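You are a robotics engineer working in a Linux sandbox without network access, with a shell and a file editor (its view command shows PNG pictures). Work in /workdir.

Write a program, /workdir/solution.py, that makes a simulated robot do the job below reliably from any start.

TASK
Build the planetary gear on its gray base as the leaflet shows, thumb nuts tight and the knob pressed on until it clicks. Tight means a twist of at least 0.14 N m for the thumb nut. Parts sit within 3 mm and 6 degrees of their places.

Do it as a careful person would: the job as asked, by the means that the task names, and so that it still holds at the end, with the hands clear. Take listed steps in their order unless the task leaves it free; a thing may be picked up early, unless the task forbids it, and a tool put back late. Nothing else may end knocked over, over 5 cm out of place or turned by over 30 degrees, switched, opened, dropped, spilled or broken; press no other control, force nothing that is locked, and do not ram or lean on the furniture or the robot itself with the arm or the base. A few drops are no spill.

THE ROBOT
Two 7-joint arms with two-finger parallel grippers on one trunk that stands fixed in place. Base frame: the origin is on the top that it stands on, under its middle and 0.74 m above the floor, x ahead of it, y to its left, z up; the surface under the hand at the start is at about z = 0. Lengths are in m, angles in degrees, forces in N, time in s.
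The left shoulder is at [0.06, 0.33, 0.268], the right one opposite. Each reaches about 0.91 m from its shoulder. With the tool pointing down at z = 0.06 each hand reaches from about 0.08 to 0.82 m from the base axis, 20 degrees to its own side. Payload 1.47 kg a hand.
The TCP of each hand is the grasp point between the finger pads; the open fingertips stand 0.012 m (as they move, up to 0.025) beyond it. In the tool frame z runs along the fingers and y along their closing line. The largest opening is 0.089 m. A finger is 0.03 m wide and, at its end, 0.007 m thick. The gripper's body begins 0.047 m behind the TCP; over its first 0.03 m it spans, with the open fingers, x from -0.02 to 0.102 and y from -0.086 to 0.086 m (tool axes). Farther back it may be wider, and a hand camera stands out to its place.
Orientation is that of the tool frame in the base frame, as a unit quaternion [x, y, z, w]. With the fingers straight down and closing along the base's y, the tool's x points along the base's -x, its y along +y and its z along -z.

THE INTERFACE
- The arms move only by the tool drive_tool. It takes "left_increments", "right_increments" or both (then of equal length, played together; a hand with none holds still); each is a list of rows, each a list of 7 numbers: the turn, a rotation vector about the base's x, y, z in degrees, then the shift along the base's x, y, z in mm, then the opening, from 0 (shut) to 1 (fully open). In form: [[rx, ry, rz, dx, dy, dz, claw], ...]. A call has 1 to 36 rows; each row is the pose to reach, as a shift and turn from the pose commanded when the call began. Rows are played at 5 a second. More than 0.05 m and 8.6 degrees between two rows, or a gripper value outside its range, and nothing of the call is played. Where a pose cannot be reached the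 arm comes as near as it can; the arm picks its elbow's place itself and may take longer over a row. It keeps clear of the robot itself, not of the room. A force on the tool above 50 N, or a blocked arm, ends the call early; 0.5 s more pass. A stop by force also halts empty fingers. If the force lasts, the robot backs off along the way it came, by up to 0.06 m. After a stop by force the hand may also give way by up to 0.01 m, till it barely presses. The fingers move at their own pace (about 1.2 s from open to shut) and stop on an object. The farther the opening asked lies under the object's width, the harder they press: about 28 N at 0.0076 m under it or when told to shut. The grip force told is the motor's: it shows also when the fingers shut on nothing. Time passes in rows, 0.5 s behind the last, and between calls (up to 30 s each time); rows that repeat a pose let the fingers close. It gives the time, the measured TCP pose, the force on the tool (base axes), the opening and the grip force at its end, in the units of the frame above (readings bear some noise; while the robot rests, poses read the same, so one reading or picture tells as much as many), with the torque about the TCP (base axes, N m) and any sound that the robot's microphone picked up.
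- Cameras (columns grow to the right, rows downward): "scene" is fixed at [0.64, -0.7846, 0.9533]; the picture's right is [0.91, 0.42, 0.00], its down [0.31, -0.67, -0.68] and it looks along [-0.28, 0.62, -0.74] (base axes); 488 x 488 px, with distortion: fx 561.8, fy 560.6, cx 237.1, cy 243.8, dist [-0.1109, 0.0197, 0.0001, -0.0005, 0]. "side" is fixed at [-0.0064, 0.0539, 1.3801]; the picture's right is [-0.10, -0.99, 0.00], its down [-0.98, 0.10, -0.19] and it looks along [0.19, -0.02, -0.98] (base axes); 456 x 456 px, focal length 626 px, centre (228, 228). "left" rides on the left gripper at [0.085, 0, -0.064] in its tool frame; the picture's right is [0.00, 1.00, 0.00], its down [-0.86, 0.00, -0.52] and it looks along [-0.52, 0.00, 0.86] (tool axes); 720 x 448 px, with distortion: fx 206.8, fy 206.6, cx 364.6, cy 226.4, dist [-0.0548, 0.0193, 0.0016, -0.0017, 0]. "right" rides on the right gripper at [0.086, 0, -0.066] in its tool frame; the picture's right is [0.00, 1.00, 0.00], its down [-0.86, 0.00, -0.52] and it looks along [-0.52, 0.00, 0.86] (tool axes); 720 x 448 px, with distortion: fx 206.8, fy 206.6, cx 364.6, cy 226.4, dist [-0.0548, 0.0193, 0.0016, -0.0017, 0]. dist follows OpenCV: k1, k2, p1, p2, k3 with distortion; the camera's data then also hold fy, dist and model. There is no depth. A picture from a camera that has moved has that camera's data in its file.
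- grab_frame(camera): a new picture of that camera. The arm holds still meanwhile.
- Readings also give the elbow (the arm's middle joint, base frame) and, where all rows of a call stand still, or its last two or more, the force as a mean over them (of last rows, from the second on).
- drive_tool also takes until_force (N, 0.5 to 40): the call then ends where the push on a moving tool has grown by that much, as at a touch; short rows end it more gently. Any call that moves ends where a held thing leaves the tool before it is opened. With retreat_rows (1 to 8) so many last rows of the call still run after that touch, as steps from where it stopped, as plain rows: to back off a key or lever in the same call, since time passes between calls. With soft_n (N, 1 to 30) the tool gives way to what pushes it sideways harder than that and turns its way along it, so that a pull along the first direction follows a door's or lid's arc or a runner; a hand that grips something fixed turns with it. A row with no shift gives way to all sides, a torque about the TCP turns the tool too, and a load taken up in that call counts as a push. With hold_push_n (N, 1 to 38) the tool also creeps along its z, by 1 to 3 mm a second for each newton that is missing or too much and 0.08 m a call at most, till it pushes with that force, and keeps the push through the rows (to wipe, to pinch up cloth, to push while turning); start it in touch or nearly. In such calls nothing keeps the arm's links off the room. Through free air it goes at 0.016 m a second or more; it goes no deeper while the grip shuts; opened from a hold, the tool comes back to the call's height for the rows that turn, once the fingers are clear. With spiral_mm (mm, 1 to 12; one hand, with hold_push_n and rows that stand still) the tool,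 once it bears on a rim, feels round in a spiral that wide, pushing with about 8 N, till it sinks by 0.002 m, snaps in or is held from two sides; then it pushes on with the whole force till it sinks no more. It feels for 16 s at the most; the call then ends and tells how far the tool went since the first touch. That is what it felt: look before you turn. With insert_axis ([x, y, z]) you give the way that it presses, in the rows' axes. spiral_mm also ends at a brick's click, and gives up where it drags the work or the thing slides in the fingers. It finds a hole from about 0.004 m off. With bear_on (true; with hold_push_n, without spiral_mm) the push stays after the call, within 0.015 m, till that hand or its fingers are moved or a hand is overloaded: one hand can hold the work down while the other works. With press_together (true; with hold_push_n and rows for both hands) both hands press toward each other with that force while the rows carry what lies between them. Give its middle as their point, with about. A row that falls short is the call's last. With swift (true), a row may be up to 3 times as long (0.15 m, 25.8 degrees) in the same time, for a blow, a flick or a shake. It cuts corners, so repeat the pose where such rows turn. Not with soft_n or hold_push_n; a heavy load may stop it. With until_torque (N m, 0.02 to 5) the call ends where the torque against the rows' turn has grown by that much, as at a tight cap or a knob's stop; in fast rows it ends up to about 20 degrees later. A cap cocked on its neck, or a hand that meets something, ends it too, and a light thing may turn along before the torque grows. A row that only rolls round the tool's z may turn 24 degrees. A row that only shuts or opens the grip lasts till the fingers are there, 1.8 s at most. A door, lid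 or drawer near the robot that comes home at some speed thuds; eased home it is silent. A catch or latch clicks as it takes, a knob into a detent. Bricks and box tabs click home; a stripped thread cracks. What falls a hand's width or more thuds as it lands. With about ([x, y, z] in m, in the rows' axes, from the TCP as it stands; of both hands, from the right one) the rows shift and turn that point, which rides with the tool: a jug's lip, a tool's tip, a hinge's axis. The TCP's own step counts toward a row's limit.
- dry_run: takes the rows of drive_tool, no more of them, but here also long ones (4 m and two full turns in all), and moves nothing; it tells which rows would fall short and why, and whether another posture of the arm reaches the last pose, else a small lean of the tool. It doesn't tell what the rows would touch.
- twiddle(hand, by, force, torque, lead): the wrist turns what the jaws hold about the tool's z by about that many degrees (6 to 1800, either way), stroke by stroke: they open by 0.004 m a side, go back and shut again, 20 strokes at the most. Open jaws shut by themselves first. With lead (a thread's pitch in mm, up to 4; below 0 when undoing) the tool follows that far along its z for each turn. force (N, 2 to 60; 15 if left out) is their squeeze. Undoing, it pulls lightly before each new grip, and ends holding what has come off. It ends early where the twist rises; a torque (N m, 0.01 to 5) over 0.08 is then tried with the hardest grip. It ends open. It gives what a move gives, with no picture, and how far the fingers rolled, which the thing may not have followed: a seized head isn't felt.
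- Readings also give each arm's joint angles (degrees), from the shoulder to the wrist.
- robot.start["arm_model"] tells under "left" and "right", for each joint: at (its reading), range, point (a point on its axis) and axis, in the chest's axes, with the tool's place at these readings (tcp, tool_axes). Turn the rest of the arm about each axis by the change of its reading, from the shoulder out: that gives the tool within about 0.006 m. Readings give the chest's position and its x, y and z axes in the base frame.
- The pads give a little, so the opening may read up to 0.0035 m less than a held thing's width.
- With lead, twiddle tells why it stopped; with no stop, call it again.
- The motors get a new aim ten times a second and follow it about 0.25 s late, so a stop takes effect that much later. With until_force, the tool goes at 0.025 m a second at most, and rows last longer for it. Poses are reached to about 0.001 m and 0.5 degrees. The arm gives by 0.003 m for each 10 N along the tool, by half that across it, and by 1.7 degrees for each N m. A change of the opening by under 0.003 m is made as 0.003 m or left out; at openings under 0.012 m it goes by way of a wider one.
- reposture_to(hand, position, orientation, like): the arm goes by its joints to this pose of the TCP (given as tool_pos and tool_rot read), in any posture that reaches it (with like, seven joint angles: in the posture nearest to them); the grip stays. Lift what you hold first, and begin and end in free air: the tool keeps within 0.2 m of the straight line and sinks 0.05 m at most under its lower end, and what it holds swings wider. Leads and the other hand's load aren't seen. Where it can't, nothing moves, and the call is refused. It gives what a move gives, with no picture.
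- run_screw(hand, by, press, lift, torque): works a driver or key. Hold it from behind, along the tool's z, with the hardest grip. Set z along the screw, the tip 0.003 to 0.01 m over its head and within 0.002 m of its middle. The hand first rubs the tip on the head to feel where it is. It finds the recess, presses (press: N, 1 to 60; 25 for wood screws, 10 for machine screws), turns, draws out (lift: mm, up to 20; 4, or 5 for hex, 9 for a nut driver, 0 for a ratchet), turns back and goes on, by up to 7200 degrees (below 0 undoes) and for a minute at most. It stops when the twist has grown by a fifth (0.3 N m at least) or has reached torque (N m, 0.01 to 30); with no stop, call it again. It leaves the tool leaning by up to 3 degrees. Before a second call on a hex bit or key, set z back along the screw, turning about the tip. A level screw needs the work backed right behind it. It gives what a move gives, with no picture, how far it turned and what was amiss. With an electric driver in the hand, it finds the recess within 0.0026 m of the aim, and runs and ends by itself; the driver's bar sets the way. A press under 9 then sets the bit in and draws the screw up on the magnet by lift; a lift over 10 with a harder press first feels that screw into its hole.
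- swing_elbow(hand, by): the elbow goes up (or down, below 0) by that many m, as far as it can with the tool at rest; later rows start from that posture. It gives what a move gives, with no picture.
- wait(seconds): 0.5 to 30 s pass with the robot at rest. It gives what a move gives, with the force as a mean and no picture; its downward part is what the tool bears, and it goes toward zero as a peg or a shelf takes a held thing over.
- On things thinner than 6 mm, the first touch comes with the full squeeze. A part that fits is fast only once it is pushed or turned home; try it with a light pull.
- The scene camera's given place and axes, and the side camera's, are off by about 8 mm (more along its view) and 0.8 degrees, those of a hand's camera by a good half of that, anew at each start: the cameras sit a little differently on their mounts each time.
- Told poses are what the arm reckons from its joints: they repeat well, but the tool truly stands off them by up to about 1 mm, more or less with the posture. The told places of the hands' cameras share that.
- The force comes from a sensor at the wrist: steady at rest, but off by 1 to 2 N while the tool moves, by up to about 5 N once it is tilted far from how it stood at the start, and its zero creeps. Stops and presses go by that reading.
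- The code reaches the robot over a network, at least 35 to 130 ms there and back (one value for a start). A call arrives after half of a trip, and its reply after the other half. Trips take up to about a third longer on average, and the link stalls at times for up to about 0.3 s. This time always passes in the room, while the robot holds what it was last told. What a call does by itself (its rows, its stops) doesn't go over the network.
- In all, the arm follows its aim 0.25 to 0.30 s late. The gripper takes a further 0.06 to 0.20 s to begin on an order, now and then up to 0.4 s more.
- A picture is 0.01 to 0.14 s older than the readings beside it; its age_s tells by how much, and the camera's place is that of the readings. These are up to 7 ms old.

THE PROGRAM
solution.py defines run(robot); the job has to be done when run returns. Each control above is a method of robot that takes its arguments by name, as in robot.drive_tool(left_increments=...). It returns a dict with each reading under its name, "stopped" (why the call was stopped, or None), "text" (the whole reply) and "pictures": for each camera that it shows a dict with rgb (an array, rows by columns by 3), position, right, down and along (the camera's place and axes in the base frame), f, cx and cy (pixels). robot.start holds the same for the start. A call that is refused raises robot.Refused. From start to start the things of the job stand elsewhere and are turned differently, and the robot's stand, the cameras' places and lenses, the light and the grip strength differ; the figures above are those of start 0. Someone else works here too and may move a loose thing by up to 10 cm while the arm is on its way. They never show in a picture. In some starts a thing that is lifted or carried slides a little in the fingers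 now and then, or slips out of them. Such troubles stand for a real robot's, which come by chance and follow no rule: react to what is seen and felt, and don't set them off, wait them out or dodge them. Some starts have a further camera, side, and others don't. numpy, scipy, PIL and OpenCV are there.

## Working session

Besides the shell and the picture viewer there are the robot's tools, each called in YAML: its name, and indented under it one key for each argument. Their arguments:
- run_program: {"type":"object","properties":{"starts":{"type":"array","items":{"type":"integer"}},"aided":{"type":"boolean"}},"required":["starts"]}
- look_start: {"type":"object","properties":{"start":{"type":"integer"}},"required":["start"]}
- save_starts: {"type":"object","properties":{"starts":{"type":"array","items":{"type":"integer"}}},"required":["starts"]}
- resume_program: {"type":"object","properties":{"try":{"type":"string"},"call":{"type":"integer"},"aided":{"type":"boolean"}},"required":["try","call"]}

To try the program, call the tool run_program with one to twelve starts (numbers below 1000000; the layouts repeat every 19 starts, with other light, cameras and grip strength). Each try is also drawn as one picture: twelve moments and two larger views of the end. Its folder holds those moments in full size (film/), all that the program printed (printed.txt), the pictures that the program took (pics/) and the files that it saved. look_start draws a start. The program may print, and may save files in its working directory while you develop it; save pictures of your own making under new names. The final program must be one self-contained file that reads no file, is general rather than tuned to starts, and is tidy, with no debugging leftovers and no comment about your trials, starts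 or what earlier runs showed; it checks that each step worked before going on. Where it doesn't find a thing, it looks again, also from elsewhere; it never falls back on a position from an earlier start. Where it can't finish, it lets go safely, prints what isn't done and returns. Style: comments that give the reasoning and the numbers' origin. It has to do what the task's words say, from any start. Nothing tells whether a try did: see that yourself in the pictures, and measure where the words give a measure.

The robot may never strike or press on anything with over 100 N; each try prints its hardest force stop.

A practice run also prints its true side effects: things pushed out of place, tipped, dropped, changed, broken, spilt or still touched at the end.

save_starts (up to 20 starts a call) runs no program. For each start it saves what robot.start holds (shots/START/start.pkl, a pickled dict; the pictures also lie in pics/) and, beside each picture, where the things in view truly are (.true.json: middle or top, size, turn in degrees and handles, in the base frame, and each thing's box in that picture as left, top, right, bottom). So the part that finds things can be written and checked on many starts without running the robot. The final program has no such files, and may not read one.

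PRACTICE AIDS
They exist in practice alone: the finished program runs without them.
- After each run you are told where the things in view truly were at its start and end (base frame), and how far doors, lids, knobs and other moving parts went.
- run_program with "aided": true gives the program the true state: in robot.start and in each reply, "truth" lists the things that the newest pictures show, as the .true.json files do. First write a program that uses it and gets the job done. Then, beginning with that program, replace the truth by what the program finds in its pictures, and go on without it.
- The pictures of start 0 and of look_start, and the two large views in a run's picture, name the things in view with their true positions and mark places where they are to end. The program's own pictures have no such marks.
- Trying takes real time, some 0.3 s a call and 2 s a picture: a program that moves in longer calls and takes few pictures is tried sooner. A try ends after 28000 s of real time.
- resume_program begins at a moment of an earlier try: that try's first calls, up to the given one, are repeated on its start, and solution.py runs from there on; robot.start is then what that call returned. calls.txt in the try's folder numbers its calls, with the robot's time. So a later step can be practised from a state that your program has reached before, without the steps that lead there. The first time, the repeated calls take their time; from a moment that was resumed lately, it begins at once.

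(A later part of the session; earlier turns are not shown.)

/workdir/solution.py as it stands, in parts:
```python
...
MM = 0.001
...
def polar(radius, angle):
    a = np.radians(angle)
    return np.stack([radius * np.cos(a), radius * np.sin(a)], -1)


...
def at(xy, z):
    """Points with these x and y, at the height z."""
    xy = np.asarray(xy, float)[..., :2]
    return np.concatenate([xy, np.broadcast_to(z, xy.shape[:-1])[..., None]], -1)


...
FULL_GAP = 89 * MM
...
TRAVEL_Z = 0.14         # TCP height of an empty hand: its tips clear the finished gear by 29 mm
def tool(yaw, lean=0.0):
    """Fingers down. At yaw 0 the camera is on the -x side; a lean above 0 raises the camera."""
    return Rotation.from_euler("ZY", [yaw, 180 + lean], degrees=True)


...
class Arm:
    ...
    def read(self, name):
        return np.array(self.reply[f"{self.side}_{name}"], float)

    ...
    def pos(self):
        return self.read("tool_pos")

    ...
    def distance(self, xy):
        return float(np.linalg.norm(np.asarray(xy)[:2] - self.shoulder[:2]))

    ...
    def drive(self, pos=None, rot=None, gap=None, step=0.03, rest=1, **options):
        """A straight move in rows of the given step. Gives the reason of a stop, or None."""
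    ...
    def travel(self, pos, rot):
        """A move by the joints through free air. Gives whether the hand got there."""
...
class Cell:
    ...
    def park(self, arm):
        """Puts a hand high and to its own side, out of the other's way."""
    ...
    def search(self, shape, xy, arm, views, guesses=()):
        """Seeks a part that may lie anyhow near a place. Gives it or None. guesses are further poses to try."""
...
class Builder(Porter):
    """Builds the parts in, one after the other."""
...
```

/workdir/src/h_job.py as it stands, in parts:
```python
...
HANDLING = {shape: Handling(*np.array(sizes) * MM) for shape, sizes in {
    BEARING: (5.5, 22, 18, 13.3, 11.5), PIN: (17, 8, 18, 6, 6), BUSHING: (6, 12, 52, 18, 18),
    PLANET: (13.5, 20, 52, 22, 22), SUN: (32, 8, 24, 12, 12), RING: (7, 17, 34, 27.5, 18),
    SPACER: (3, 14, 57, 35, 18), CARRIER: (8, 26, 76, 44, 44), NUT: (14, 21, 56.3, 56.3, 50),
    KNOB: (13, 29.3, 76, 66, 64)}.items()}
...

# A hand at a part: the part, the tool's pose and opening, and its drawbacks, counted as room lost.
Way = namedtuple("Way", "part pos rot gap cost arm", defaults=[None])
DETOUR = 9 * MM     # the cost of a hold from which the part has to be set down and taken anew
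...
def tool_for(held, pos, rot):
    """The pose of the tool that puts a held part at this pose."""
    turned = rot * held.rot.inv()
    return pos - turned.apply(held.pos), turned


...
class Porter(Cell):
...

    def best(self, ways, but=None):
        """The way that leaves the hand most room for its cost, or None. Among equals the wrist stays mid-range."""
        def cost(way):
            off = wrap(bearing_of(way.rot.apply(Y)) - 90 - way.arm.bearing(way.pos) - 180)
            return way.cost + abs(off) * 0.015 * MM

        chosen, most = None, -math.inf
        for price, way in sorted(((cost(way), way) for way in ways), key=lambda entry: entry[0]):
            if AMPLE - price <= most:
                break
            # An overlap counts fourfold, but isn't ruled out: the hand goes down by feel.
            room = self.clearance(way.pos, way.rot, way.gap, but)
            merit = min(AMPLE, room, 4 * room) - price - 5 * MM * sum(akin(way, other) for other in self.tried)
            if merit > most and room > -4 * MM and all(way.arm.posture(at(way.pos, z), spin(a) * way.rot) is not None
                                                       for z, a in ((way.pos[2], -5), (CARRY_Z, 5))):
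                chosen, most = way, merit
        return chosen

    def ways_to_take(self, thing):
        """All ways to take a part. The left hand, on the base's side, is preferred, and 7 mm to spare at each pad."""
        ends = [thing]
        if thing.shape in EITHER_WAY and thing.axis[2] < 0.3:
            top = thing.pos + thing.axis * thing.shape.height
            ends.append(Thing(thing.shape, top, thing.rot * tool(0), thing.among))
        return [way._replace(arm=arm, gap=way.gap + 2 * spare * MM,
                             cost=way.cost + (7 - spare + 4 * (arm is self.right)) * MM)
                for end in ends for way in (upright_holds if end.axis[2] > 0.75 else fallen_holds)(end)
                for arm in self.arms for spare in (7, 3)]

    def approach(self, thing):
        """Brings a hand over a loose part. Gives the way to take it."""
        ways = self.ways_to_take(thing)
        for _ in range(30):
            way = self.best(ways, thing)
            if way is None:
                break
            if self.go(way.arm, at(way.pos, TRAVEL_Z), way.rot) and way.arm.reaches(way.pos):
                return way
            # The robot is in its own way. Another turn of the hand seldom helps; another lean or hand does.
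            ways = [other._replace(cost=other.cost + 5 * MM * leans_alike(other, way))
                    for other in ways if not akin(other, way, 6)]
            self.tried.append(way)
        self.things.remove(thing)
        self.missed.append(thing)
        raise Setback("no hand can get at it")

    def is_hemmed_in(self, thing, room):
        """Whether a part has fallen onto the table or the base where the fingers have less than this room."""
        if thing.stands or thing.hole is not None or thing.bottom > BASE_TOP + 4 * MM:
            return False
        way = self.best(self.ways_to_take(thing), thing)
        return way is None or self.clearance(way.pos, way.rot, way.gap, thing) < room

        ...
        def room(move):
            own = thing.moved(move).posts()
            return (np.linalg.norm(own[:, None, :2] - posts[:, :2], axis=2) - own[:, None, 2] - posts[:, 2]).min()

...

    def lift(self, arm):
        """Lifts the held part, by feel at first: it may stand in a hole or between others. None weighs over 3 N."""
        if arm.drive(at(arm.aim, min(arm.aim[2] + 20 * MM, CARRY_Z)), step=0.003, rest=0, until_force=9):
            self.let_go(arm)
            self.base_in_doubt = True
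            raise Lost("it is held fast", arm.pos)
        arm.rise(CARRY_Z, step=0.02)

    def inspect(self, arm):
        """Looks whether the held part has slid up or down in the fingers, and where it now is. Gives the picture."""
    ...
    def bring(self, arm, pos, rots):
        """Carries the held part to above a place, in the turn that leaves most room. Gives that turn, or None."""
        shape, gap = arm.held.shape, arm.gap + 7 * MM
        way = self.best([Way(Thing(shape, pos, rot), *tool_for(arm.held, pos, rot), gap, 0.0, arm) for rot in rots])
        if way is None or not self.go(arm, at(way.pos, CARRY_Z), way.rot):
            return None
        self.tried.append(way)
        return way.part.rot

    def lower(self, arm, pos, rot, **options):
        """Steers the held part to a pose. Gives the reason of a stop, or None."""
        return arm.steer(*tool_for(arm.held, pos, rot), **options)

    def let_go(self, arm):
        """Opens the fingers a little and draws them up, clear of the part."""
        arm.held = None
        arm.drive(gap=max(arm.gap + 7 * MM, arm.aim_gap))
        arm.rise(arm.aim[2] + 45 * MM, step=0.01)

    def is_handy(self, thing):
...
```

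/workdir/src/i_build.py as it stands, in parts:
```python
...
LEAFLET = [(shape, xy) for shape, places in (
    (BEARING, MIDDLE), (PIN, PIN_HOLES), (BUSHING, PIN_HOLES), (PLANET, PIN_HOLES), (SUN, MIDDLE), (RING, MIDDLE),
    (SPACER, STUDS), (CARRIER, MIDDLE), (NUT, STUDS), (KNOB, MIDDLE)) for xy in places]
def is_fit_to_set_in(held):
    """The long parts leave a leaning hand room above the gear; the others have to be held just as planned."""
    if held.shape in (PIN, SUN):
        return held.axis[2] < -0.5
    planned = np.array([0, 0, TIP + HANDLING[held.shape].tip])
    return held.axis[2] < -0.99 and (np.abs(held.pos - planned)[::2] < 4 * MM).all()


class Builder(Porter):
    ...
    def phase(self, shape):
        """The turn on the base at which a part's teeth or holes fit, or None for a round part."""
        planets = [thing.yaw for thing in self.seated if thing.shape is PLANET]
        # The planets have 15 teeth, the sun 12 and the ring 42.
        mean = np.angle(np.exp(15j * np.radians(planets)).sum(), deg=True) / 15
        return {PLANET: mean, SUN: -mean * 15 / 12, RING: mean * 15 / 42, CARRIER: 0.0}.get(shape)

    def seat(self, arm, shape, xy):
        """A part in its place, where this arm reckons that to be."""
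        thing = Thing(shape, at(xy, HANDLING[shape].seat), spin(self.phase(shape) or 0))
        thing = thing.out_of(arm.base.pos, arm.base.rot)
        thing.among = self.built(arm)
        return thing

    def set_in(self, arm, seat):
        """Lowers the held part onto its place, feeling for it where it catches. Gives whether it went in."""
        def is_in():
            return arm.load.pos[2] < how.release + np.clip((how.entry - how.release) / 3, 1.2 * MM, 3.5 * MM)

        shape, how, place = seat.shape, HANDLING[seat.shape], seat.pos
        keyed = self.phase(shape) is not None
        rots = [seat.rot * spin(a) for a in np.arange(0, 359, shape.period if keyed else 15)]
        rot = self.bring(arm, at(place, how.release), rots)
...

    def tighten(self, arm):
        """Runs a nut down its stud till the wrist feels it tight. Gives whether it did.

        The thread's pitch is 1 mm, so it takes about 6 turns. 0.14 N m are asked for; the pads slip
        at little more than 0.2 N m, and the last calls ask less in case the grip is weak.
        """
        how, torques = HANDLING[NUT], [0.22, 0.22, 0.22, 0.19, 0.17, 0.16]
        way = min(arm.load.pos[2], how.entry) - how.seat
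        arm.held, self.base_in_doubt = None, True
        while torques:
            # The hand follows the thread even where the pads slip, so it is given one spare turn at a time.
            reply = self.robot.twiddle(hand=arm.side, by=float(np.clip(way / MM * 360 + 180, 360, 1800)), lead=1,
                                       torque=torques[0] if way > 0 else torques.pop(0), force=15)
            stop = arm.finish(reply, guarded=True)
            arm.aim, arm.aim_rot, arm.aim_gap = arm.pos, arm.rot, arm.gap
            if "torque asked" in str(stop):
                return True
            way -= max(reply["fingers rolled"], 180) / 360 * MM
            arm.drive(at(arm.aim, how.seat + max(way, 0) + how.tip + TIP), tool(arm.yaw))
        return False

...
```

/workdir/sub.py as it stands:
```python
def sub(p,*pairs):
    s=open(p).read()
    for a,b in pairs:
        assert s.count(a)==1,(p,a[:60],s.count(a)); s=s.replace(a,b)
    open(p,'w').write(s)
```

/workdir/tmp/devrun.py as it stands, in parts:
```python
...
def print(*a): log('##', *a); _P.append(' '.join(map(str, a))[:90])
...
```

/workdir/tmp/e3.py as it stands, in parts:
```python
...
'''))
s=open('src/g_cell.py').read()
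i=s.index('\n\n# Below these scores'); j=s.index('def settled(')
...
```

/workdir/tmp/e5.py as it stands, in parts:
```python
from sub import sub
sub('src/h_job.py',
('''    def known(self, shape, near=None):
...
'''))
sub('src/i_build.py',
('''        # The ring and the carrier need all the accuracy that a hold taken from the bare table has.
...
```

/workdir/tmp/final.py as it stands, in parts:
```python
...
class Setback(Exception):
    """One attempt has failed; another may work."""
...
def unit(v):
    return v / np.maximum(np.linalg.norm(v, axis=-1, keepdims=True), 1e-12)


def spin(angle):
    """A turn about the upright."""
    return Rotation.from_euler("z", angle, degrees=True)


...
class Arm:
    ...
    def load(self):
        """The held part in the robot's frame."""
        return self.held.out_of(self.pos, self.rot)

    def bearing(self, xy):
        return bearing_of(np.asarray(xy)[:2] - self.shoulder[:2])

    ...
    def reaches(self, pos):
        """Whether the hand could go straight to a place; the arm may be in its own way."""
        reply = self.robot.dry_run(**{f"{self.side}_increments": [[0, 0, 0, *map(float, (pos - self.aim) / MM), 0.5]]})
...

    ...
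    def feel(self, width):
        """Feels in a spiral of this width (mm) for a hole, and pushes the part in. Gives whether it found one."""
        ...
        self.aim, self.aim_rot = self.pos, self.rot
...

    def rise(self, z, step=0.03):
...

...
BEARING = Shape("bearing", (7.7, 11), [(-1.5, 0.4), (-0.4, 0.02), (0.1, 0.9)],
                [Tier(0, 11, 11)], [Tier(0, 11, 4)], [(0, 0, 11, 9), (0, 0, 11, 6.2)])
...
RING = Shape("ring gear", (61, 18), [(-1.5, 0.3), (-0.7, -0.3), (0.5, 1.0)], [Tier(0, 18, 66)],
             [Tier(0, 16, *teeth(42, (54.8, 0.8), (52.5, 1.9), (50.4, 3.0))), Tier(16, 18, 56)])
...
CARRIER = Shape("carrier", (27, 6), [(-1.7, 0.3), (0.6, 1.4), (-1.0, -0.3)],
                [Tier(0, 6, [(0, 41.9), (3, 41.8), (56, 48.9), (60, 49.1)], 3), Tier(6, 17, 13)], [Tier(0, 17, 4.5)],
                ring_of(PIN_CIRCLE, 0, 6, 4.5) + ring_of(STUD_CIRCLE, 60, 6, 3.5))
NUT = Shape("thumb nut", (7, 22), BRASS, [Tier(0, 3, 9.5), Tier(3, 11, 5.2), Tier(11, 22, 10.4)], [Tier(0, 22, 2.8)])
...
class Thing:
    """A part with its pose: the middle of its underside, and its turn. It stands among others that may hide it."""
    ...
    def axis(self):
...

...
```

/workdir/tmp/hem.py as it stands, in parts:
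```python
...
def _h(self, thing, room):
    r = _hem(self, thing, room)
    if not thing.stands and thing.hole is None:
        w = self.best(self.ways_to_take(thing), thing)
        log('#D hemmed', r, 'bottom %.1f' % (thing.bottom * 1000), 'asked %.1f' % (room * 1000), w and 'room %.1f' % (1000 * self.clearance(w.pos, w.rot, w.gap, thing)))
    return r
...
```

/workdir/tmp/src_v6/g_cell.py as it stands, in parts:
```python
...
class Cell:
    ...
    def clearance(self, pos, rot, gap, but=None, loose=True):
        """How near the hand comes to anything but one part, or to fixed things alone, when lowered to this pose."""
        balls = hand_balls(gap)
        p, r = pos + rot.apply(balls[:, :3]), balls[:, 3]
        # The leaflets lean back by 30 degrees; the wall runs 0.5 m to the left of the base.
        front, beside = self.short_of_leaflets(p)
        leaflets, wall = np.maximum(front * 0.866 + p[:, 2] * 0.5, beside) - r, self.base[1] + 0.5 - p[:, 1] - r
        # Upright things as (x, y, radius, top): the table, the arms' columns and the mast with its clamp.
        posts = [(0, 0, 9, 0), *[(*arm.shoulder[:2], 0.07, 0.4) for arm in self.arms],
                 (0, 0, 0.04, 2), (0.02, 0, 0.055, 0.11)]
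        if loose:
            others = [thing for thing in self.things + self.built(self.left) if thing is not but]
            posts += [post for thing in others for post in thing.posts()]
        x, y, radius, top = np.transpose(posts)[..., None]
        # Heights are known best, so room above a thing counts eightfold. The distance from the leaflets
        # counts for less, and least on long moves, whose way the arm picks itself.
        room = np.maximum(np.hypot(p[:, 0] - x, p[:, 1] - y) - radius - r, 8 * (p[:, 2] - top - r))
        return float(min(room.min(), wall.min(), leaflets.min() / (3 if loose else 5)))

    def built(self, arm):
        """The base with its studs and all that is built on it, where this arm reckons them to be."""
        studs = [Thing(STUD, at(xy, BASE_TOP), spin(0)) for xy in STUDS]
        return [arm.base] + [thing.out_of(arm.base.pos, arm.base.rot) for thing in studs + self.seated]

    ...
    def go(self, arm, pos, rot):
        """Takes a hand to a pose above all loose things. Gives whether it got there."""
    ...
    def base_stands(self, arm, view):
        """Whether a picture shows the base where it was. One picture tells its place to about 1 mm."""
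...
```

```bash
cd /workdir && cat runs/047_start78/map.txt | tr -s ' '
```

```text
[0.06 0.3299 0.2681]
0.089 -40 111.4 [132. 254. 42.] [ 57.8 -31.8 2.1 163. -4.9 88.2 -7.5] | 
0.089 -40 121.4 [133. 255. 42.] [ 5.370e+01 -3.080e+01 -1.000e-01 1.623e+02 -3.300e+00 8.830e+01
 -3.700e+00] | 
0.089 -40 126.4 [134. 255. 42.] [ 49.7 -30.5 0.5 162. -2. 88.3 -2.7] | 
0.089 -40 131.4 [134. 256. 42.] [ 47.7 -30.4 -0.7 161.9 -1.1 88.4 -0.7] | 
0.089 -40 136.4 [135. 256. 42.] [ 45.9 -30.4 -1.8 161.9 -0.3 88.4 1.1] | 
0.089 -40 141.4 [135. 257. 42.] [ 42.2 -30.4 -1.3 161.9 1.1 88.4 2.4] | 
0.089 -40 146.4 [136. 257. 42.] [ 38.7 -30.5 -0.8 162. 2.3 88.4 3.5] | 
0.089 -40 151.4 [136. 258. 42.] [ 33.7 -30.8 1. 162.2 4.2 88.4 4.2] | 
0.089 -30 111.4 [130. 259. 43.] [ 57. -47.6 1.2 169.1 -4.7 87.8 -9.7] | 
0.089 -30 121.4 [131. 259. 43.] [ 52.8 -46.2 -0.3 168.4 -3.1 87.6 -4.9] | 
0.089 -30 126.4 [131. 259. 43.] [ 4.960e+01 -4.590e+01 1.000e-01 1.683e+02 -1.900e+00 8.750e+01
 -3.300e+00] | 
0.089 -30 131.4 [131. 259. 43.] [ 47.5 -45.7 -0.6 168.2 -1.2 87.4 -1.1] | 
0.089 -30 136.4 [132. 259. 43.] [ 4.43e+01 -4.53e+01 -2.00e-01 1.68e+02 1.00e-01 8.72e+01 5.00e-01] | 
0.089 -30 141.4 [132. 259. 43.] [ 40.6 -45.5 0.7 168.1 1.6 87.3 1.8] | 
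0.089 -30 146.4 [132. 260. 43.] [ 38.6 -45.8 0. 168.3 2.5 87.4 4.4] | 
0.089 -30 151.4 [132. 260. 43.] [ 36.5 -46.2 -0.9 168.5 3.2 87.4 6.6] the arm would meet the robot's body; short by 0.053 m and 0.0 degree | row 3, 4, 5 (row 3: the arm woul
0.027 -40 111.4 [132. 254. 42.] [ 58.2 -31.4 1.4 162.8 -5.2 88.4 -7.5] the arm would meet the robot's body; short by 0.063 m and 0.0 degree | row 3, 4, 5 (row 3: the arm woul
0.027 -40 121.4 [133. 255. 42.] [ 54.1 -30.4 -1. 162.1 -3.6 88.4 -3.7] the arm would meet the robot's body; short by 0.06 m and 0.0 degrees | row 3, 4, 5 (row 3: the arm woul
0.027 -40 126.4 [134. 255. 42.] [ 49.8 -30.2 0.4 161.9 -2. 88.3 -2.9] | 
0.027 -40 131.4 [134. 256. 42.] [ 47.9 -30. -0.8 161.8 -1.2 88.3 -1. ] the arm would meet the robot's body; short by 0.058 m and 0.0 degree | row 3, 4, 5 (row 3: the arm woul
0.027 -40 136.4 [135. 256. 42.] [ 4.410e+01 -3.000e+01 -3.000e-01 1.618e+02 2.000e-01 8.830e+01
 1.000e-01] the arm would meet the robot's body; short by 0.06 m and 0.0 degrees | row 3, 4, 5 (row 3: the arm woul
0.027 -40 141.4 [135. 257. 42.] [ 42.3 -30.1 -1.5 161.9 1. 88.2 2. ] the arm would meet the robot's body; short by 0.061 m and 0.0 degree | row 3, 4, 5 (row 3: the arm woul
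0.027 -40 146.4 [136. 257. 42.] [ 38.5 -30.3 -1. 161.9 2.4 88.4 3.3] the arm would meet the robot's body; short by 0.063 m and 0.0 degree | row 2, 3, 4, 5 (row 2: the arm w
0.027 -40 151.4 [136. 258. 42.] [ 33.9 -30.6 0.5 162.1 4.1 88.4 4.1] the arm would meet the robot's body; short by 0.064 m and 0.0 degree | row 2, 3, 4, 5 (row 2: the arm w
0.027 -30 111.4 [130. 259. 43.] [ 56.9 -47. 1.6 168.9 -4.5 87.6 -9.7] the arm would meet the robot's body; short by 0.067 m and 0.0 degree | row 2, 3, 4, 5 (row 2: the arm w
0.027 -30 121.4 [131. 259. 43.] [ 5.260e+01 -4.580e+01 -1.000e-01 1.683e+02 -3.100e+00 8.740e+01
 -5.200e+00] the arm would meet the robot's body; short by 0.065 m and 0.0 degree | row 2, 3, 4, 5 (row 2: the arm w
0.027 -30 126.4 [131. 259. 43.] [ 48.6 -45.6 0.9 168.1 -1.6 87.4 -4.1] the arm would meet the robot's body; short by 0.064 m and 0.0 degree | row 2, 3, 4, 5 (row 2: the arm w
0.027 -30 131.4 [131. 259. 43.] [ 46.6 -45.5 0.2 168.1 -0.7 87.4 -1.6] the arm would meet the robot's body; short by 0.064 m and 0.0 degree | row 2, 3, 4, 5 (row 2: the arm w
0.027 -30 136.4 [132. 259. 43.] [ 4.350e+01 -4.540e+01 7.000e-01 1.681e+02 6.000e-01 8.730e+01
 1.000e-01] the arm would meet the robot's body; short by 0.065 m and 0.0 degree | row 2, 3, 4, 5 (row 2: the arm w
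0.027 -30 141.4 [132. 259. 43.] [ 4.140e+01 -4.550e+01 -1.000e-01 1.681e+02 1.300e+00 8.730e+01
 2.400e+00] the arm would meet the robot's body; short by 0.067 m and 0.0 degree | row 2, 3, 4, 5 (row 2: the arm w
0.027 -30 146.4 [132. 260. 43.] [ 37.7 -45.8 0.8 168.3 2.8 87.4 3.5] the arm would meet the robot's body; short by 0.067 m and 0.0 degree | row 2, 3, 4, 5 (row 2: the arm w
0.027 -30 151.4 [132. 260. 43.] [ 3.570e+01 -4.630e+01 1.000e-01 1.686e+02 3.600e+00 8.750e+01
 6.000e+00] the arm would meet the robot's body; short by 0.068 m and 0.0 degree | row 2, 3, 4, 5 (row 2: the arm w
```

```bash
cd /workdir && cat > tmp/reach.py <<'E'
import re
def run(robot):
    b = Builder(robot); arm = b.left; b.base = np.array([.314, .28]); b.park(b.right)
    out = open('map.txt', 'w')
    for bear in (-44, -90, 0):
      for gap, lean in ((0.02, -40), (0.034, -40), (0.06, -40), (0.089, -40), (0.02, -30)):
        arm.drive(gap=gap)
        rot = tool(bear + 180, lean); row = ''
        if not arm.travel(at(arm.shoulder[:2] + polar(.13, bear), TRAVEL_Z), rot): print(bear, gap, 'R', file=out); continue
        for z in (.14, .12, .11, .10, .09, .08, .07, .06, .05, .04):
            p0 = at(arm.shoulder[:2] + polar(.13, bear), z) - arm.pos
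            rows = [p0 - at(polar(.002 * k, bear), 0.) for k in range(35)]
            r = robot.dry_run(left_increments=[[0, 0, 0, *map(float, p / MM), gap / FULL_GAP] for p in rows])['text']
            m = re.search(r'short: row (\d+)', r)
            row += ' %3.0f:%3s%s' % (z * 1000, 130 - 2 * (int(m.group(1)) - 1) if m else '-', 'b' if 'body' in r[:260] else '?')
        print(bear, gap, lean, row, file=out); out.flush()
        arm.travel(np.array([.3, .3, .25]), tool(180))
E
cat src/*.py tmp/reach.py > solution.py
```

```text
(no output)
```

run_program:
  starts: [78]
  aided: true

```text
start 78: the program ran to its end; ended at 94 s after 196 calls; force stops 0; side effects: none; picture: runs/048_start78/film.png
truly, at the start (base frame, m): ball bearing middle [0.45, 0.216, 0.006], turned -40.0 degrees; planet pin middle [0.387, 0.129, 0.029], turned -90.0 degrees; flanged bushing middle [0.471, 0.404, 0.01], turned 0.0 degrees; planet gear middle [0.362, -0.067, 0.01], turned 18.0 degrees; tall spacer middle [0.536, -0.066, 0.013], turned 81.0 degrees; planet pin middle [0.387, 0.089, 0.029], turned -90.0 degrees; flanged bushing middle [0.195, 0.035, 0.01], turned -80.0 degrees; planet gear middle [0.485, 0.003, 0.01], turned -11.0 degrees; tall spacer middle [0.452, 0.458, 0.013], turned 2.0 degrees; planet pin middle [0.387, 0.049, 0.029], turned -90.0 degrees; flanged bushing middle [0.317, 0.122, 0.01], turned -2.0 degrees; planet gear middle [0.131, 0.262, 0.01], turned -162.0 degrees; tall spacer middle [0.231, 0.069, 0.013], turned 155.0 degrees; sun gear middle [0.246, 0.151, 0.032], turned 35.0 degrees; ring gear middle [0.169, 0.506, 0.009], turned -135.0 degrees; carrier plate middle [0.343, 0.541, 0.009], turned -105.0 degrees
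truly, at the end (base frame, m): ball bearing middle [0.45, 0.216, 0.006], turned -40.0 degrees; planet pin middle [0.387, 0.129, 0.029], turned -90.0 degrees; flanged bushing middle [0.471, 0.404, 0.01], turned 0.0 degrees; planet gear middle [0.362, -0.067, 0.01], turned 18.0 degrees; tall spacer middle [0.536, -0.066, 0.013], turned 81.0 degrees; planet pin middle [0.387, 0.089, 0.029], turned -90.0 degrees; flanged bushing middle [0.195, 0.035, 0.01], turned -80.0 degrees; planet gear middle [0.485, 0.003, 0.01], turned -11.0 degrees; tall spacer middle [0.452, 0.458, 0.013], turned 2.0 degrees; planet pin middle [0.387, 0.049, 0.029], turned -90.0 degrees; flanged bushing middle [0.317, 0.122, 0.01], turned -2.0 degrees; planet gear middle [0.131, 0.262, 0.01], turned -162.0 degrees; tall spacer middle [0.231, 0.069, 0.013], turned 155.0 degrees; sun gear middle [0.246, 0.151, 0.032], turned 35.0 degrees; ring gear middle [0.169, 0.506, 0.009], turned -135.0 degrees; carrier plate middle [0.343, 0.541, 0.009], turned -105.0 degrees
```

```bash
cd /workdir && cat runs/048_start78/map.txt; python3 -c "
import cv2,glob
im=cv2.imread('runs/048_start78/film.png'); print(im.shape); print(sorted(glob.glob('runs/045_start78/film/*'))[:14])"
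```

```text
-44 0.02 -40  140: 92b 120: 92b 110: 92b 100:102b  90:104b  80:104b  70:104b  60:104b  50:104b  40:100b
-44 0.034 -40  140: 90b 120: 90b 110: 90b 100:100b  90:102b  80:102b  70:102b  60:102b  50:102b  40:100b
-44 0.06 -40  140: 84b 120: 84b 110: 84b 100: 94b  90: 98b  80: 98b  70: 98b  60: 98b  50: 98b  40: 98b
-44 0.089 -40  140: 72b 120: 72b 110: 72b 100: 74b  90: 84b  80: 86b  70: 86b  60: 86b  50: 86b  40: 86b
-44 0.02 -30  140: 90b 120: 90b 110: 92b 100:102b  90:102b  80:102b  70:102b  60:102b  50:102b  40: 96b
-90 0.02 -40  140: 90b 120: 90b 110: 90b 100: 92b  90: 92b  80: 92b  70: 92b  60: 92b  50: 92b  40: 90b
-90 0.034 -40  140: 88b 120: 88b 110: 88b 100: 92b  90: 92b  80: 92b  70: 92b  60: 92b  50: 92b  40: 90b
-90 0.06 -40  140: 84b 120: 84b 110: 84b 100: 90b  90: 92b  80: 92b  70: 92b  60: 92b  50: 92b  40: 90b
-90 0.089 -40  140: 70b 120: 70b 110: 70b 100: 74b  90: 82b  80: 82b  70: 82b  60: 82b  50: 82b  40: 82b
-90 0.02 -30  140: 88b 120: 88b 110: 88b 100: 90b  90: 90b  80: 90b  70: 90b  60: 90b  50: 90b  40: 86b
0 0.02 -40  140: 96b 120: 96b 110: 96b 100:106b  90:108b  80:108b  70:108b  60:108b  50:108b  40:106b
0 0.034 -40  140: 94b 120: 94b 110: 94b 100:104b  90:106b  80:106b  70:106b  60:106b  50:106b  40:104b
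0 0.06 -40  140: 88b 120: 88b 110: 88b 100: 92b  90: 98b  80: 98b  70: 98b  60: 98b  50: 98b  40: 98b
0 0.089 -40  140: 72b 120: 72b 110: 72b 100: 72b  90: 80b  80: 82b  70: 82b  60: 82b  50: 82b  40: 82b
0 0.02 -30  140: 94b 120: 94b 110: 96b 100:104b  90:104b  80:104b  70:104b  60:104b  50:104b  40:100b
(1000, 1280, 3)
['runs/045_start78/film/00_0s.png', 'runs/045_start78/film/01_55s.png', 'runs/045_start78/film/02_111s.png', 'runs/045_start78/film/03_204s.png', 'runs/045_start78/film/04_358s.png', 'runs/045_start78/film/05_568s.png', 'runs/045_start78/film/06_843s.png', 'runs/045_start78/film/07_1048s.png', 'runs/045_start78/film/08_1297s.png', 'runs/045_start78/film/09_1702s.png', 'runs/045_start78/film/10_2100s.png', 'runs/045_start78/film/11_2541s.png']
```

```bash
cd /workdir && cat > tmp/reach.py <<'E'
import re
def run(robot):
    b = Builder(robot); arm = b.left; b.base = np.array([.314, .28]); b.park(b.right)
    out = open('map.txt', 'w')
    def st(s): print(s, 'd %.1f z %.1f gap %.1f' % (arm.distance(arm.pos) * 1000, arm.pos[2] * 1000, arm.gap * 1000), np.round(arm.read('ft_force'), 1), arm.reply['stopped'], re.findall(r'[^\n]*short[^\n]*', arm.reply['text'])[:1], file=out); out.flush()
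    for bear, d in ((-10, .100), (-10, .09), (-80, .086)):
      for how in ('up', 'out'):
        arm.drive(gap=0.089); rot = tool(bear + 180, -40)
        if not arm.travel(at(arm.shoulder[:2] + polar(d, bear), TRAVEL_Z), rot): print(bear, 'R', file=out); continue
        print(bear, d, how, file=out)
        arm.drive(at(arm.aim, 0.042), step=0.005, until_force=4); st(' down')
        arm.drive(gap=0.02); st(' shut')
        if how == 'up': arm.drive(at(arm.aim, 0.062), step=0.003, rest=0, until_force=9); st(' up')
        else: arm.drive(arm.aim + at(polar(.025, bear), 0.005), step=0.003, rest=0, until_force=9); st(' out')
        arm.drive(at(arm.aim, 0.16), step=0.02); st(' high')
        arm.drive(gap=0.089); arm.aim = arm.pos; arm.drive(at(arm.aim, 0.16), step=0.02)
        arm.travel(np.array([.3, .3, .25]), tool(180))
E
cat src/*.py tmp/reach.py > solution.py
```

```text
(no output)
```

run_program:
  starts: [78]
  aided: true

```text
start 78: the program ran to its end; ended at 113 s after 55 calls; force stops 0; side effects: none; picture: runs/049_start78/film.png
truly, at the start (base frame, m): ball bearing middle [0.45, 0.216, 0.006], turned -40.0 degrees; planet pin middle [0.387, 0.129, 0.029], turned -90.0 degrees; flanged bushing middle [0.471, 0.404, 0.01], turned 0.0 degrees; planet gear middle [0.362, -0.067, 0.01], turned 18.0 degrees; tall spacer middle [0.536, -0.066, 0.013], turned 81.0 degrees; planet pin middle [0.387, 0.089, 0.029], turned -90.0 degrees; flanged bushing middle [0.195, 0.035, 0.01], turned -80.0 degrees; planet gear middle [0.485, 0.003, 0.01], turned -11.0 degrees; tall spacer middle [0.452, 0.458, 0.013], turned 2.0 degrees; planet pin middle [0.387, 0.049, 0.029], turned -90.0 degrees; flanged bushing middle [0.317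, 0.122, 0.01], turned -2.0 degrees; planet gear middle [0.131, 0.262, 0.01], turned -162.0 degrees; tall spacer middle [0.231, 0.069, 0.013], turned 155.0 degrees; sun gear middle [0.246, 0.151, 0.032], turned 35.0 degrees; ring gear middle [0.169, 0.506, 0.009], turned -135.0 degrees; carrier plate middle [0.343, 0.541, 0.009], turned -105.0 degrees
truly, at the end (base frame, m): ball bearing middle [0.45, 0.216, 0.006], turned -40.0 degrees; planet pin middle [0.387, 0.129, 0.029], turned -90.0 degrees; flanged bushing middle [0.471, 0.404, 0.01], turned 0.0 degrees; planet gear middle [0.362, -0.067, 0.01], turned 18.0 degrees; tall spacer middle [0.536, -0.066, 0.013], turned 81.0 degrees; planet pin middle [0.387, 0.089, 0.029], turned -90.0 degrees; flanged bushing middle [0.195, 0.035, 0.01], turned -80.0 degrees; planet gear middle [0.485, 0.003, 0.01], turned -11.0 degrees; tall spacer middle [0.452, 0.458, 0.013], turned 2.0 degrees; planet pin middle [0.387, 0.049, 0.029], turned -90.0 degrees; flanged bushing middle [0.317, 0.122, 0.01], turned -2.0 degrees; planet gear middle [0.131, 0.262, 0.01], turned -162.0 degrees; tall spacer middle [0.231, 0.069, 0.013], turned 155.0 degrees; sun gear middle [0.246, 0.151, 0.032], turned 35.0 degrees; ring gear middle [0.169, 0.506, 0.009], turned -135.0 degrees; carrier plate middle [0.343, 0.541, 0.009], turned -105.0 degrees
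```

```bash
cd /workdir && cut -c1-200 runs/049_start78/map.txt
```

```text
-10 0.1 up
 down d 100.6 z 67.2 gap 88.9 [ 0.2  0.1 -0.6] stopped in row 17 (left hand): the force on the tool changed by as much as was asked; the commanded pose now lies on the row's line, as far along as the 
 shut d 106.3 z 69.0 gap 20.8 [10.5  4.3  0.2] None []
 up d 106.8 z 67.5 gap 20.0 [ 1.4  0.4 -0.9] stopped in row 2 (left hand): the force on the tool changed by as much as was asked (hand on the robot's body); the commanded pose now lies on the row's li
 high d 106.5 z 160.1 gap 20.0 [ 0.3  0.3 -0.9] None []
-10 0.1 out
 down d 100.3 z 67.4 gap 88.9 [-0.2  0.2 -0.4] stopped in row 17 (left hand): the force on the tool changed by as much as was asked; the commanded pose now lies on the row's line, as far along as the 
 shut d 106.3 z 68.6 gap 21.3 [9.4 4.5 0.4] None []
 out d 125.2 z 72.3 gap 20.3 [ 0.   0.1 -0.8] None []
 high d 124.8 z 159.6 gap 20.3 [ 0.1  0.3 -0.6] None []
-10 0.09 up
 down d 90.3 z 63.9 gap 88.4 [ 0.2  0.1 -0.8] stopped in row 17 (left hand): the force on the tool changed by as much as was asked; the commanded pose now lies on the row's line, as far along as the t
 shut d 104.8 z 68.4 gap 23.7 [22.3  1.   1.8] None []
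 up d 106.6 z 68.5 gap 19.5 [ 2.5  0.7 -0.1] stopped in row 1 (left hand): the force on the tool changed by as much as was asked (hand on the robot's body); the commanded pose now lies on the row's li
 high d 104.8 z 159.8 gap 19.5 [ 0.   0.  -0.8] None []
-10 0.09 out
 down d 90.1 z 63.6 gap 88.9 [ 0.1  0.1 -0.4] stopped in row 18 (left hand): the force on the tool changed by as much as was asked; the commanded pose now lies on the row's line, as far along as the t
 shut d 105.1 z 67.4 gap 23.1 [22.4  4.2  2.8] None []
 out d 109.0 z 67.7 gap 20.0 [ 2.  -0.6 -0.4] stopped in row 9 (left hand): the force on the tool changed by as much as was asked; the commanded pose now lies on the row's line, as far along as the to
 high d 108.7 z 159.6 gap 20.0 [ 0.   0.1 -1. ] None []
-80 0.086 up
 down d 85.9 z 41.9 gap 88.9 [ 0.1 -0.3 -0.5] None []
 shut d 91.3 z 42.1 gap 20.8 [ 5.5 -7.4 -4.2] None []
 up d 91.2 z 41.9 gap 20.0 [-0.5 -1.6 -3.1] stopped in row 2 (left hand): the force on the tool changed by as much as was asked (hand on the robot's body); the commanded pose now lies on the row's lin
 high d 91.2 z 41.8 gap 20.0 [-1.2 -2.1 -3.4] None ["left hand out of reach, approached as far as the arm can: row 1 (row 1: the arm would meet the robot's body; short by 0.02 m and 0.0 degrees)"]
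-80 0.086 out
 down d 86.0 z 42.0 gap 88.9 [ 0.4 -0.3 -0.7] None []
 shut d 91.1 z 41.9 gap 20.8 [ 4.7 -7.2 -4.3] None []
 out d 110.7 z 47.1 gap 20.0 [ 0.3 -0.1 -0.6] None []
 high d 110.6 z 160.4 gap 20.0 [ 0.  -0.4 -0.7] None []
```

```bash
cd /workdir && cp -r src tmp/src_v7 && python3 - <<'E'
from sub import sub
sub('src/g_cell.py',
('''        # Upright things as (x, y, radius, top): the table, the arms' columns and the mast with its clamp.
        posts = [(0, 0, 9, 0), *[(*arm.shoulder[:2], 0.07, 0.4) for arm in self.arms],
                 (0, 0, 0.04, 2), (0.02, 0, 0.055, 0.11)]
''','''        # Upright things as (x, y, radius, top): the table, the mast with its clamp, the arms' columns with their feet.
        posts = [(0, 0, 9, 0), (0, 0, 0.04, 2), (0.02, 0, 0.055, 0.11)]
        for x, y, _ in (arm.shoulder for arm in self.arms):
            posts += [(x, y, 0.07, 0.4), (x + 0.014, y, 0.064, 0.095)]
'''),
('''    def built(self, arm):''','''    def column_near(self, pos):
        """The arm whose column's foot is within a pad's width of a place, or None."""
        return next((arm for arm in self.arms if arm.distance(pos) < 0.12), None)

    def built(self, arm):'''))
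sub('src/h_job.py',
('''# A hand at a part: the part, the tool's pose and opening, and its drawbacks, counted as room lost.
Way = namedtuple("Way", "part pos rot gap cost arm", defaults=[None])''',
'''# A hand at a part: the part, the tool's pose, the part's width there, the drawbacks, counted as room lost,
# the arm and the fingers' opening.
Way = namedtuple("Way", "part pos rot width cost arm gap", defaults=[None, 0.0])'''),
('''    def best(self, ways, but=None):''','''    def room(self, way, but):
        """The hand's distance from all but one part. While the fingers close, 2 mm are as good as ample."""
        opened, closed = (self.clearance(way.pos, way.rot, gap, but) for gap in (way.gap, way.width))
        return min(opened, max(closed, 4 * closed))

    def best(self, ways, but=None):'''),
('room = self.clearance(way.pos, way.rot, way.gap, but)','room = self.room(way, but)'),
('''        return [way._replace(arm=arm, gap=way.gap + 2 * spare * MM,
                             cost=way.cost + (7 - spare + 4 * (arm is self.right)) * MM)
                for end in ends for way in (upright_holds if end.axis[2] > 0.75 else fallen_holds)(end)
                for arm in self.arms for spare in (7, 3)]
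''','''        # The robot keeps its fingers 4 mm off its columns. Opened wider, they come down on both sides of that zone.
        spares = (20, 7) if self.column_near(thing.middle) else (7, 3)
        return [way._replace(arm=arm, gap=min(way.width + 2 * spare * MM, FULL_GAP),
                             cost=way.cost + 4 * MM * (second + (arm is self.right)))
                for end in ends for way in (upright_holds if end.axis[2] > 0.75 else fallen_holds)(end)
                for arm in self.arms for second, spare in enumerate(spares)]
'''),
('''            if self.go(way.arm, at(way.pos, TRAVEL_Z), way.rot) and way.arm.reaches(way.pos):
                return way
''','''            if self.go(way.arm, at(way.pos, TRAVEL_Z), way.rot):
                way.arm.drive(gap=way.gap, rest=0)
                if way.arm.reaches(way.pos):
                    return way
'''),
('return way is None or self.clearance(way.pos, way.rot, way.gap, thing) < room','return way is None or self.room(way, thing) < room'),
('''    def lift(self, arm):
        """Lifts the held part, by feel at first: it may stand in a hole or between others. None weighs over 3 N."""
''','''    def back_off(self, arm):
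        """Draws a hand away from a column; fingers that have closed within 4 mm of one aren't moved along it."""
        column = self.column_near(arm.pos)
        if column:
            arm.drive(arm.aim + at(polar(10 * MM, column.bearing(arm.pos)), 2 * MM), step=0.003, until_force=9)

    def lift(self, arm):
        """Lifts the held part, by feel at first: it may stand in a hole or between others. None weighs over 3 N."""
        self.back_off(arm)
'''),
('''        way = self.best([Way(Thing(shape, pos, rot), *tool_for(arm.held, pos, rot), gap, 0.0, arm) for rot in rots])
''','''        way = self.best([Way(Thing(shape, pos, rot), *tool_for(arm.held, pos, rot), gap, 0.0, arm, gap)
                         for rot in rots])
'''),
('''        arm.drive(gap=max(arm.gap + 7 * MM, arm.aim_gap))
''','''        arm.drive(gap=max(arm.gap + 7 * MM, arm.aim_gap))
        self.back_off(arm)
'''))
s=open('src/i_build.py').read()
a=s.index('    def set_in(self, arm, seat):'); b=s.index('    def tighten(self, arm):')
s=s[:a]+'''    def is_in(self, arm):
        """Whether the held part is down in its place. Where it doesn't seem so, it may have slid in the fingers."""
        how = HANDLING[arm.held.shape]
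        low = how.release + np.clip((how.entry - how.release) / 3, 1.2 * MM, 3.5 * MM)
        if arm.load.pos[2] > low:
            self.inspect(arm)
        return arm.load.pos[2] < low

    def probe(self, arm, pos, rot, caught, **push):
        """Lowers the held part toward a pose till it bears; if it has caught, it is lifted first. Gives if it is in."""
        if caught:
            z = arm.load.pos[2]
            arm.rise(arm.aim[2] + 3 * MM, step=0.003)
            self.lower(arm, at(pos, z + 2 * MM), rot)
        self.lower(arm, pos, rot, **push)
        return self.is_in(arm)

    def seek_pocket(self, arm, place, rot):
        """Tries the bearing at one spot after another. Gives whether it went in.

        The spiral's push would tip so flat a part in the fingers. The spots spread as in a sunflower till
        it sinks into the pocket's chamfer, about 1 mm wide and deep; then they gather where it sank deepest.
        """
        touches = np.zeros((0, 3))
        for k in range(30):
            middle, radius = place, 0.6 * MM * math.sqrt(k)
            depths = np.percentile(touches[:, 2], 75) - touches[:, 2] if k else np.zeros(1)
            if depths.max() > 0.7 * MM:
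                middle, radius = np.average(touches, 0, np.exp(depths / (0.3 * MM))), 0.3 * MM
            spot = at(middle[:2] + polar(radius, k * 137.5), HANDLING[BEARING].release)
            if self.probe(arm, spot, rot, k > 0, step=0.0005, until_force=2):
                return True
            touches = np.r_[touches, [arm.load.pos]]
        return False

    def feel_in(self, arm, place, rot):
        """Lowers the held part onto its place, feeling for it where it catches. Gives whether it went in."""
        shape, how = arm.held.shape, HANDLING[arm.held.shape]
        x, y = (unit(at(arm.rot.apply(axis), 0.0)) for axis in (X, Y))
        # The spiral finds a single hole. The ring and the carrier have to be right in their turn as well,
        # so they are lifted and tried a little aside instead.
        # An offset is given as steps along the pads, across them and in the turn; a step is about the part's play.
        if shape in (RING, CARRIER):
            offsets = [(0, 0, 0), (0, 0, 0), (1, 0, 0), (-1, 0, 0), (0, 0, 1), (0, 0, -1), (0, 1, 0), (0, -1, 0),
                       (2, 0, 0), (-2, 0, 0), (0, 0, 2), (0, 0, -2)]
        else:
            offsets = [(0, 0, 0), (0, 0, 1), (0, 0, -1)]
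        keyed = self.phase(shape) is not None
        beyond = 6 * MM if shape is NUT else MM if how.release == how.seat else 0
        for k, (along, across, twist) in enumerate(offsets):
            aside = place + (along * x + across * y) * (0.6 if shape is CARRIER else 1.1) * MM
            turned = spin(keyed * twist * math.degrees(0.6 * MM / shape.radius)) * rot
            if self.probe(arm, at(aside, how.release - beyond), turned, k > 0,
                          step=0.002, until_force=4 if shape is NUT else 8):
                return True
            if shape not in (RING, CARRIER):
                z = arm.load.pos[2]
                self.base_in_doubt |= not arm.feel(2 + k)
                if arm.load.pos[2] < z - 3 * MM:
                    place = arm.load.pos
                if self.is_in(arm):
                    return True
        return False

    def set_in(self, arm, seat):
        """Carries the held part to its place and into it. Gives whether it went in; if not, it is lifted again."""
        shape, how = seat.shape, HANDLING[seat.shape]
        step = 15 if self.phase(shape) is None else shape.period
        rot = self.bring(arm, at(seat.pos, how.release), [seat.rot * spin(a) for a in np.arange(0, 359, step)])
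        if rot is None:
            return False
        self.lower(arm, at(seat.pos, how.entry + 30 * MM), rot, step=0.02)
        if not self.base_stands(arm, self.inspect(arm)):
            self.base_in_doubt = True
            raise Setback("the base seems to have moved")
        if shape not in (RING, CARRIER) or is_fit_to_set_in(arm.held):
            self.lower(arm, at(seat.pos, how.entry + 3 * MM), rot, step=0.005, until_force=4)
            if (self.seek_pocket if shape is BEARING else self.feel_in)(arm, seat.pos, rot):
                return True
        self.lift(arm)
        return False

'''+s[b:]
open('src/i_build.py','w').write(s)
E
grep -n 'way\.gap\|Way(' src/*.py; cat src/*.py > tmp/final.py; sh py.sh tmp/lint.py; awk 'length>120{print FILENAME": "FNR}' src/*.py
sed -i 's/self.clearance(w.pos, w.rot, w.gap, thing)/self.room(w, thing)/' tmp/hem.py
cat > tmp/first.py <<'E'
del LEAFLET[1:]
E
sh mk.sh tmp/devrun.py tmp/first.py
```

```text
src/h_job.py:45:            yield Way(thing, thing.pos + thing.rot.apply(pos), thing.rot * rot, how.width, cost)
src/h_job.py:73:            yield Way(thing, at(point - rot.apply([along * MM, 0, TIP]), z), rot, width, cost + risk)
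src/h_job.py:102:        opened, closed = (self.clearance(way.pos, way.rot, gap, but) for gap in (way.gap, way.width))
src/h_job.py:144:                way.arm.drive(gap=way.gap, rest=0)
src/h_job.py:173:        ways = [Way(thing, at(top, top[3]) - rot.apply([along * MM, 0, TIP]), rot, 0.0, 0.0, arm) for top in tops
src/h_job.py:210:        if arm.drive(way.pos + Z * above, way.rot, way.gap, step=0.005, rest=2, until_force=5):
src/h_job.py:288:        way = self.best([Way(Thing(shape, pos, rot), *tool_for(arm.held, pos, rot), gap, 0.0, arm, gap)
few blanks at 498 ass Tier:
few blanks at 829 def shift(direction, size):
undefined []
unused ['_']
unused attrs set()
1932 lines
```

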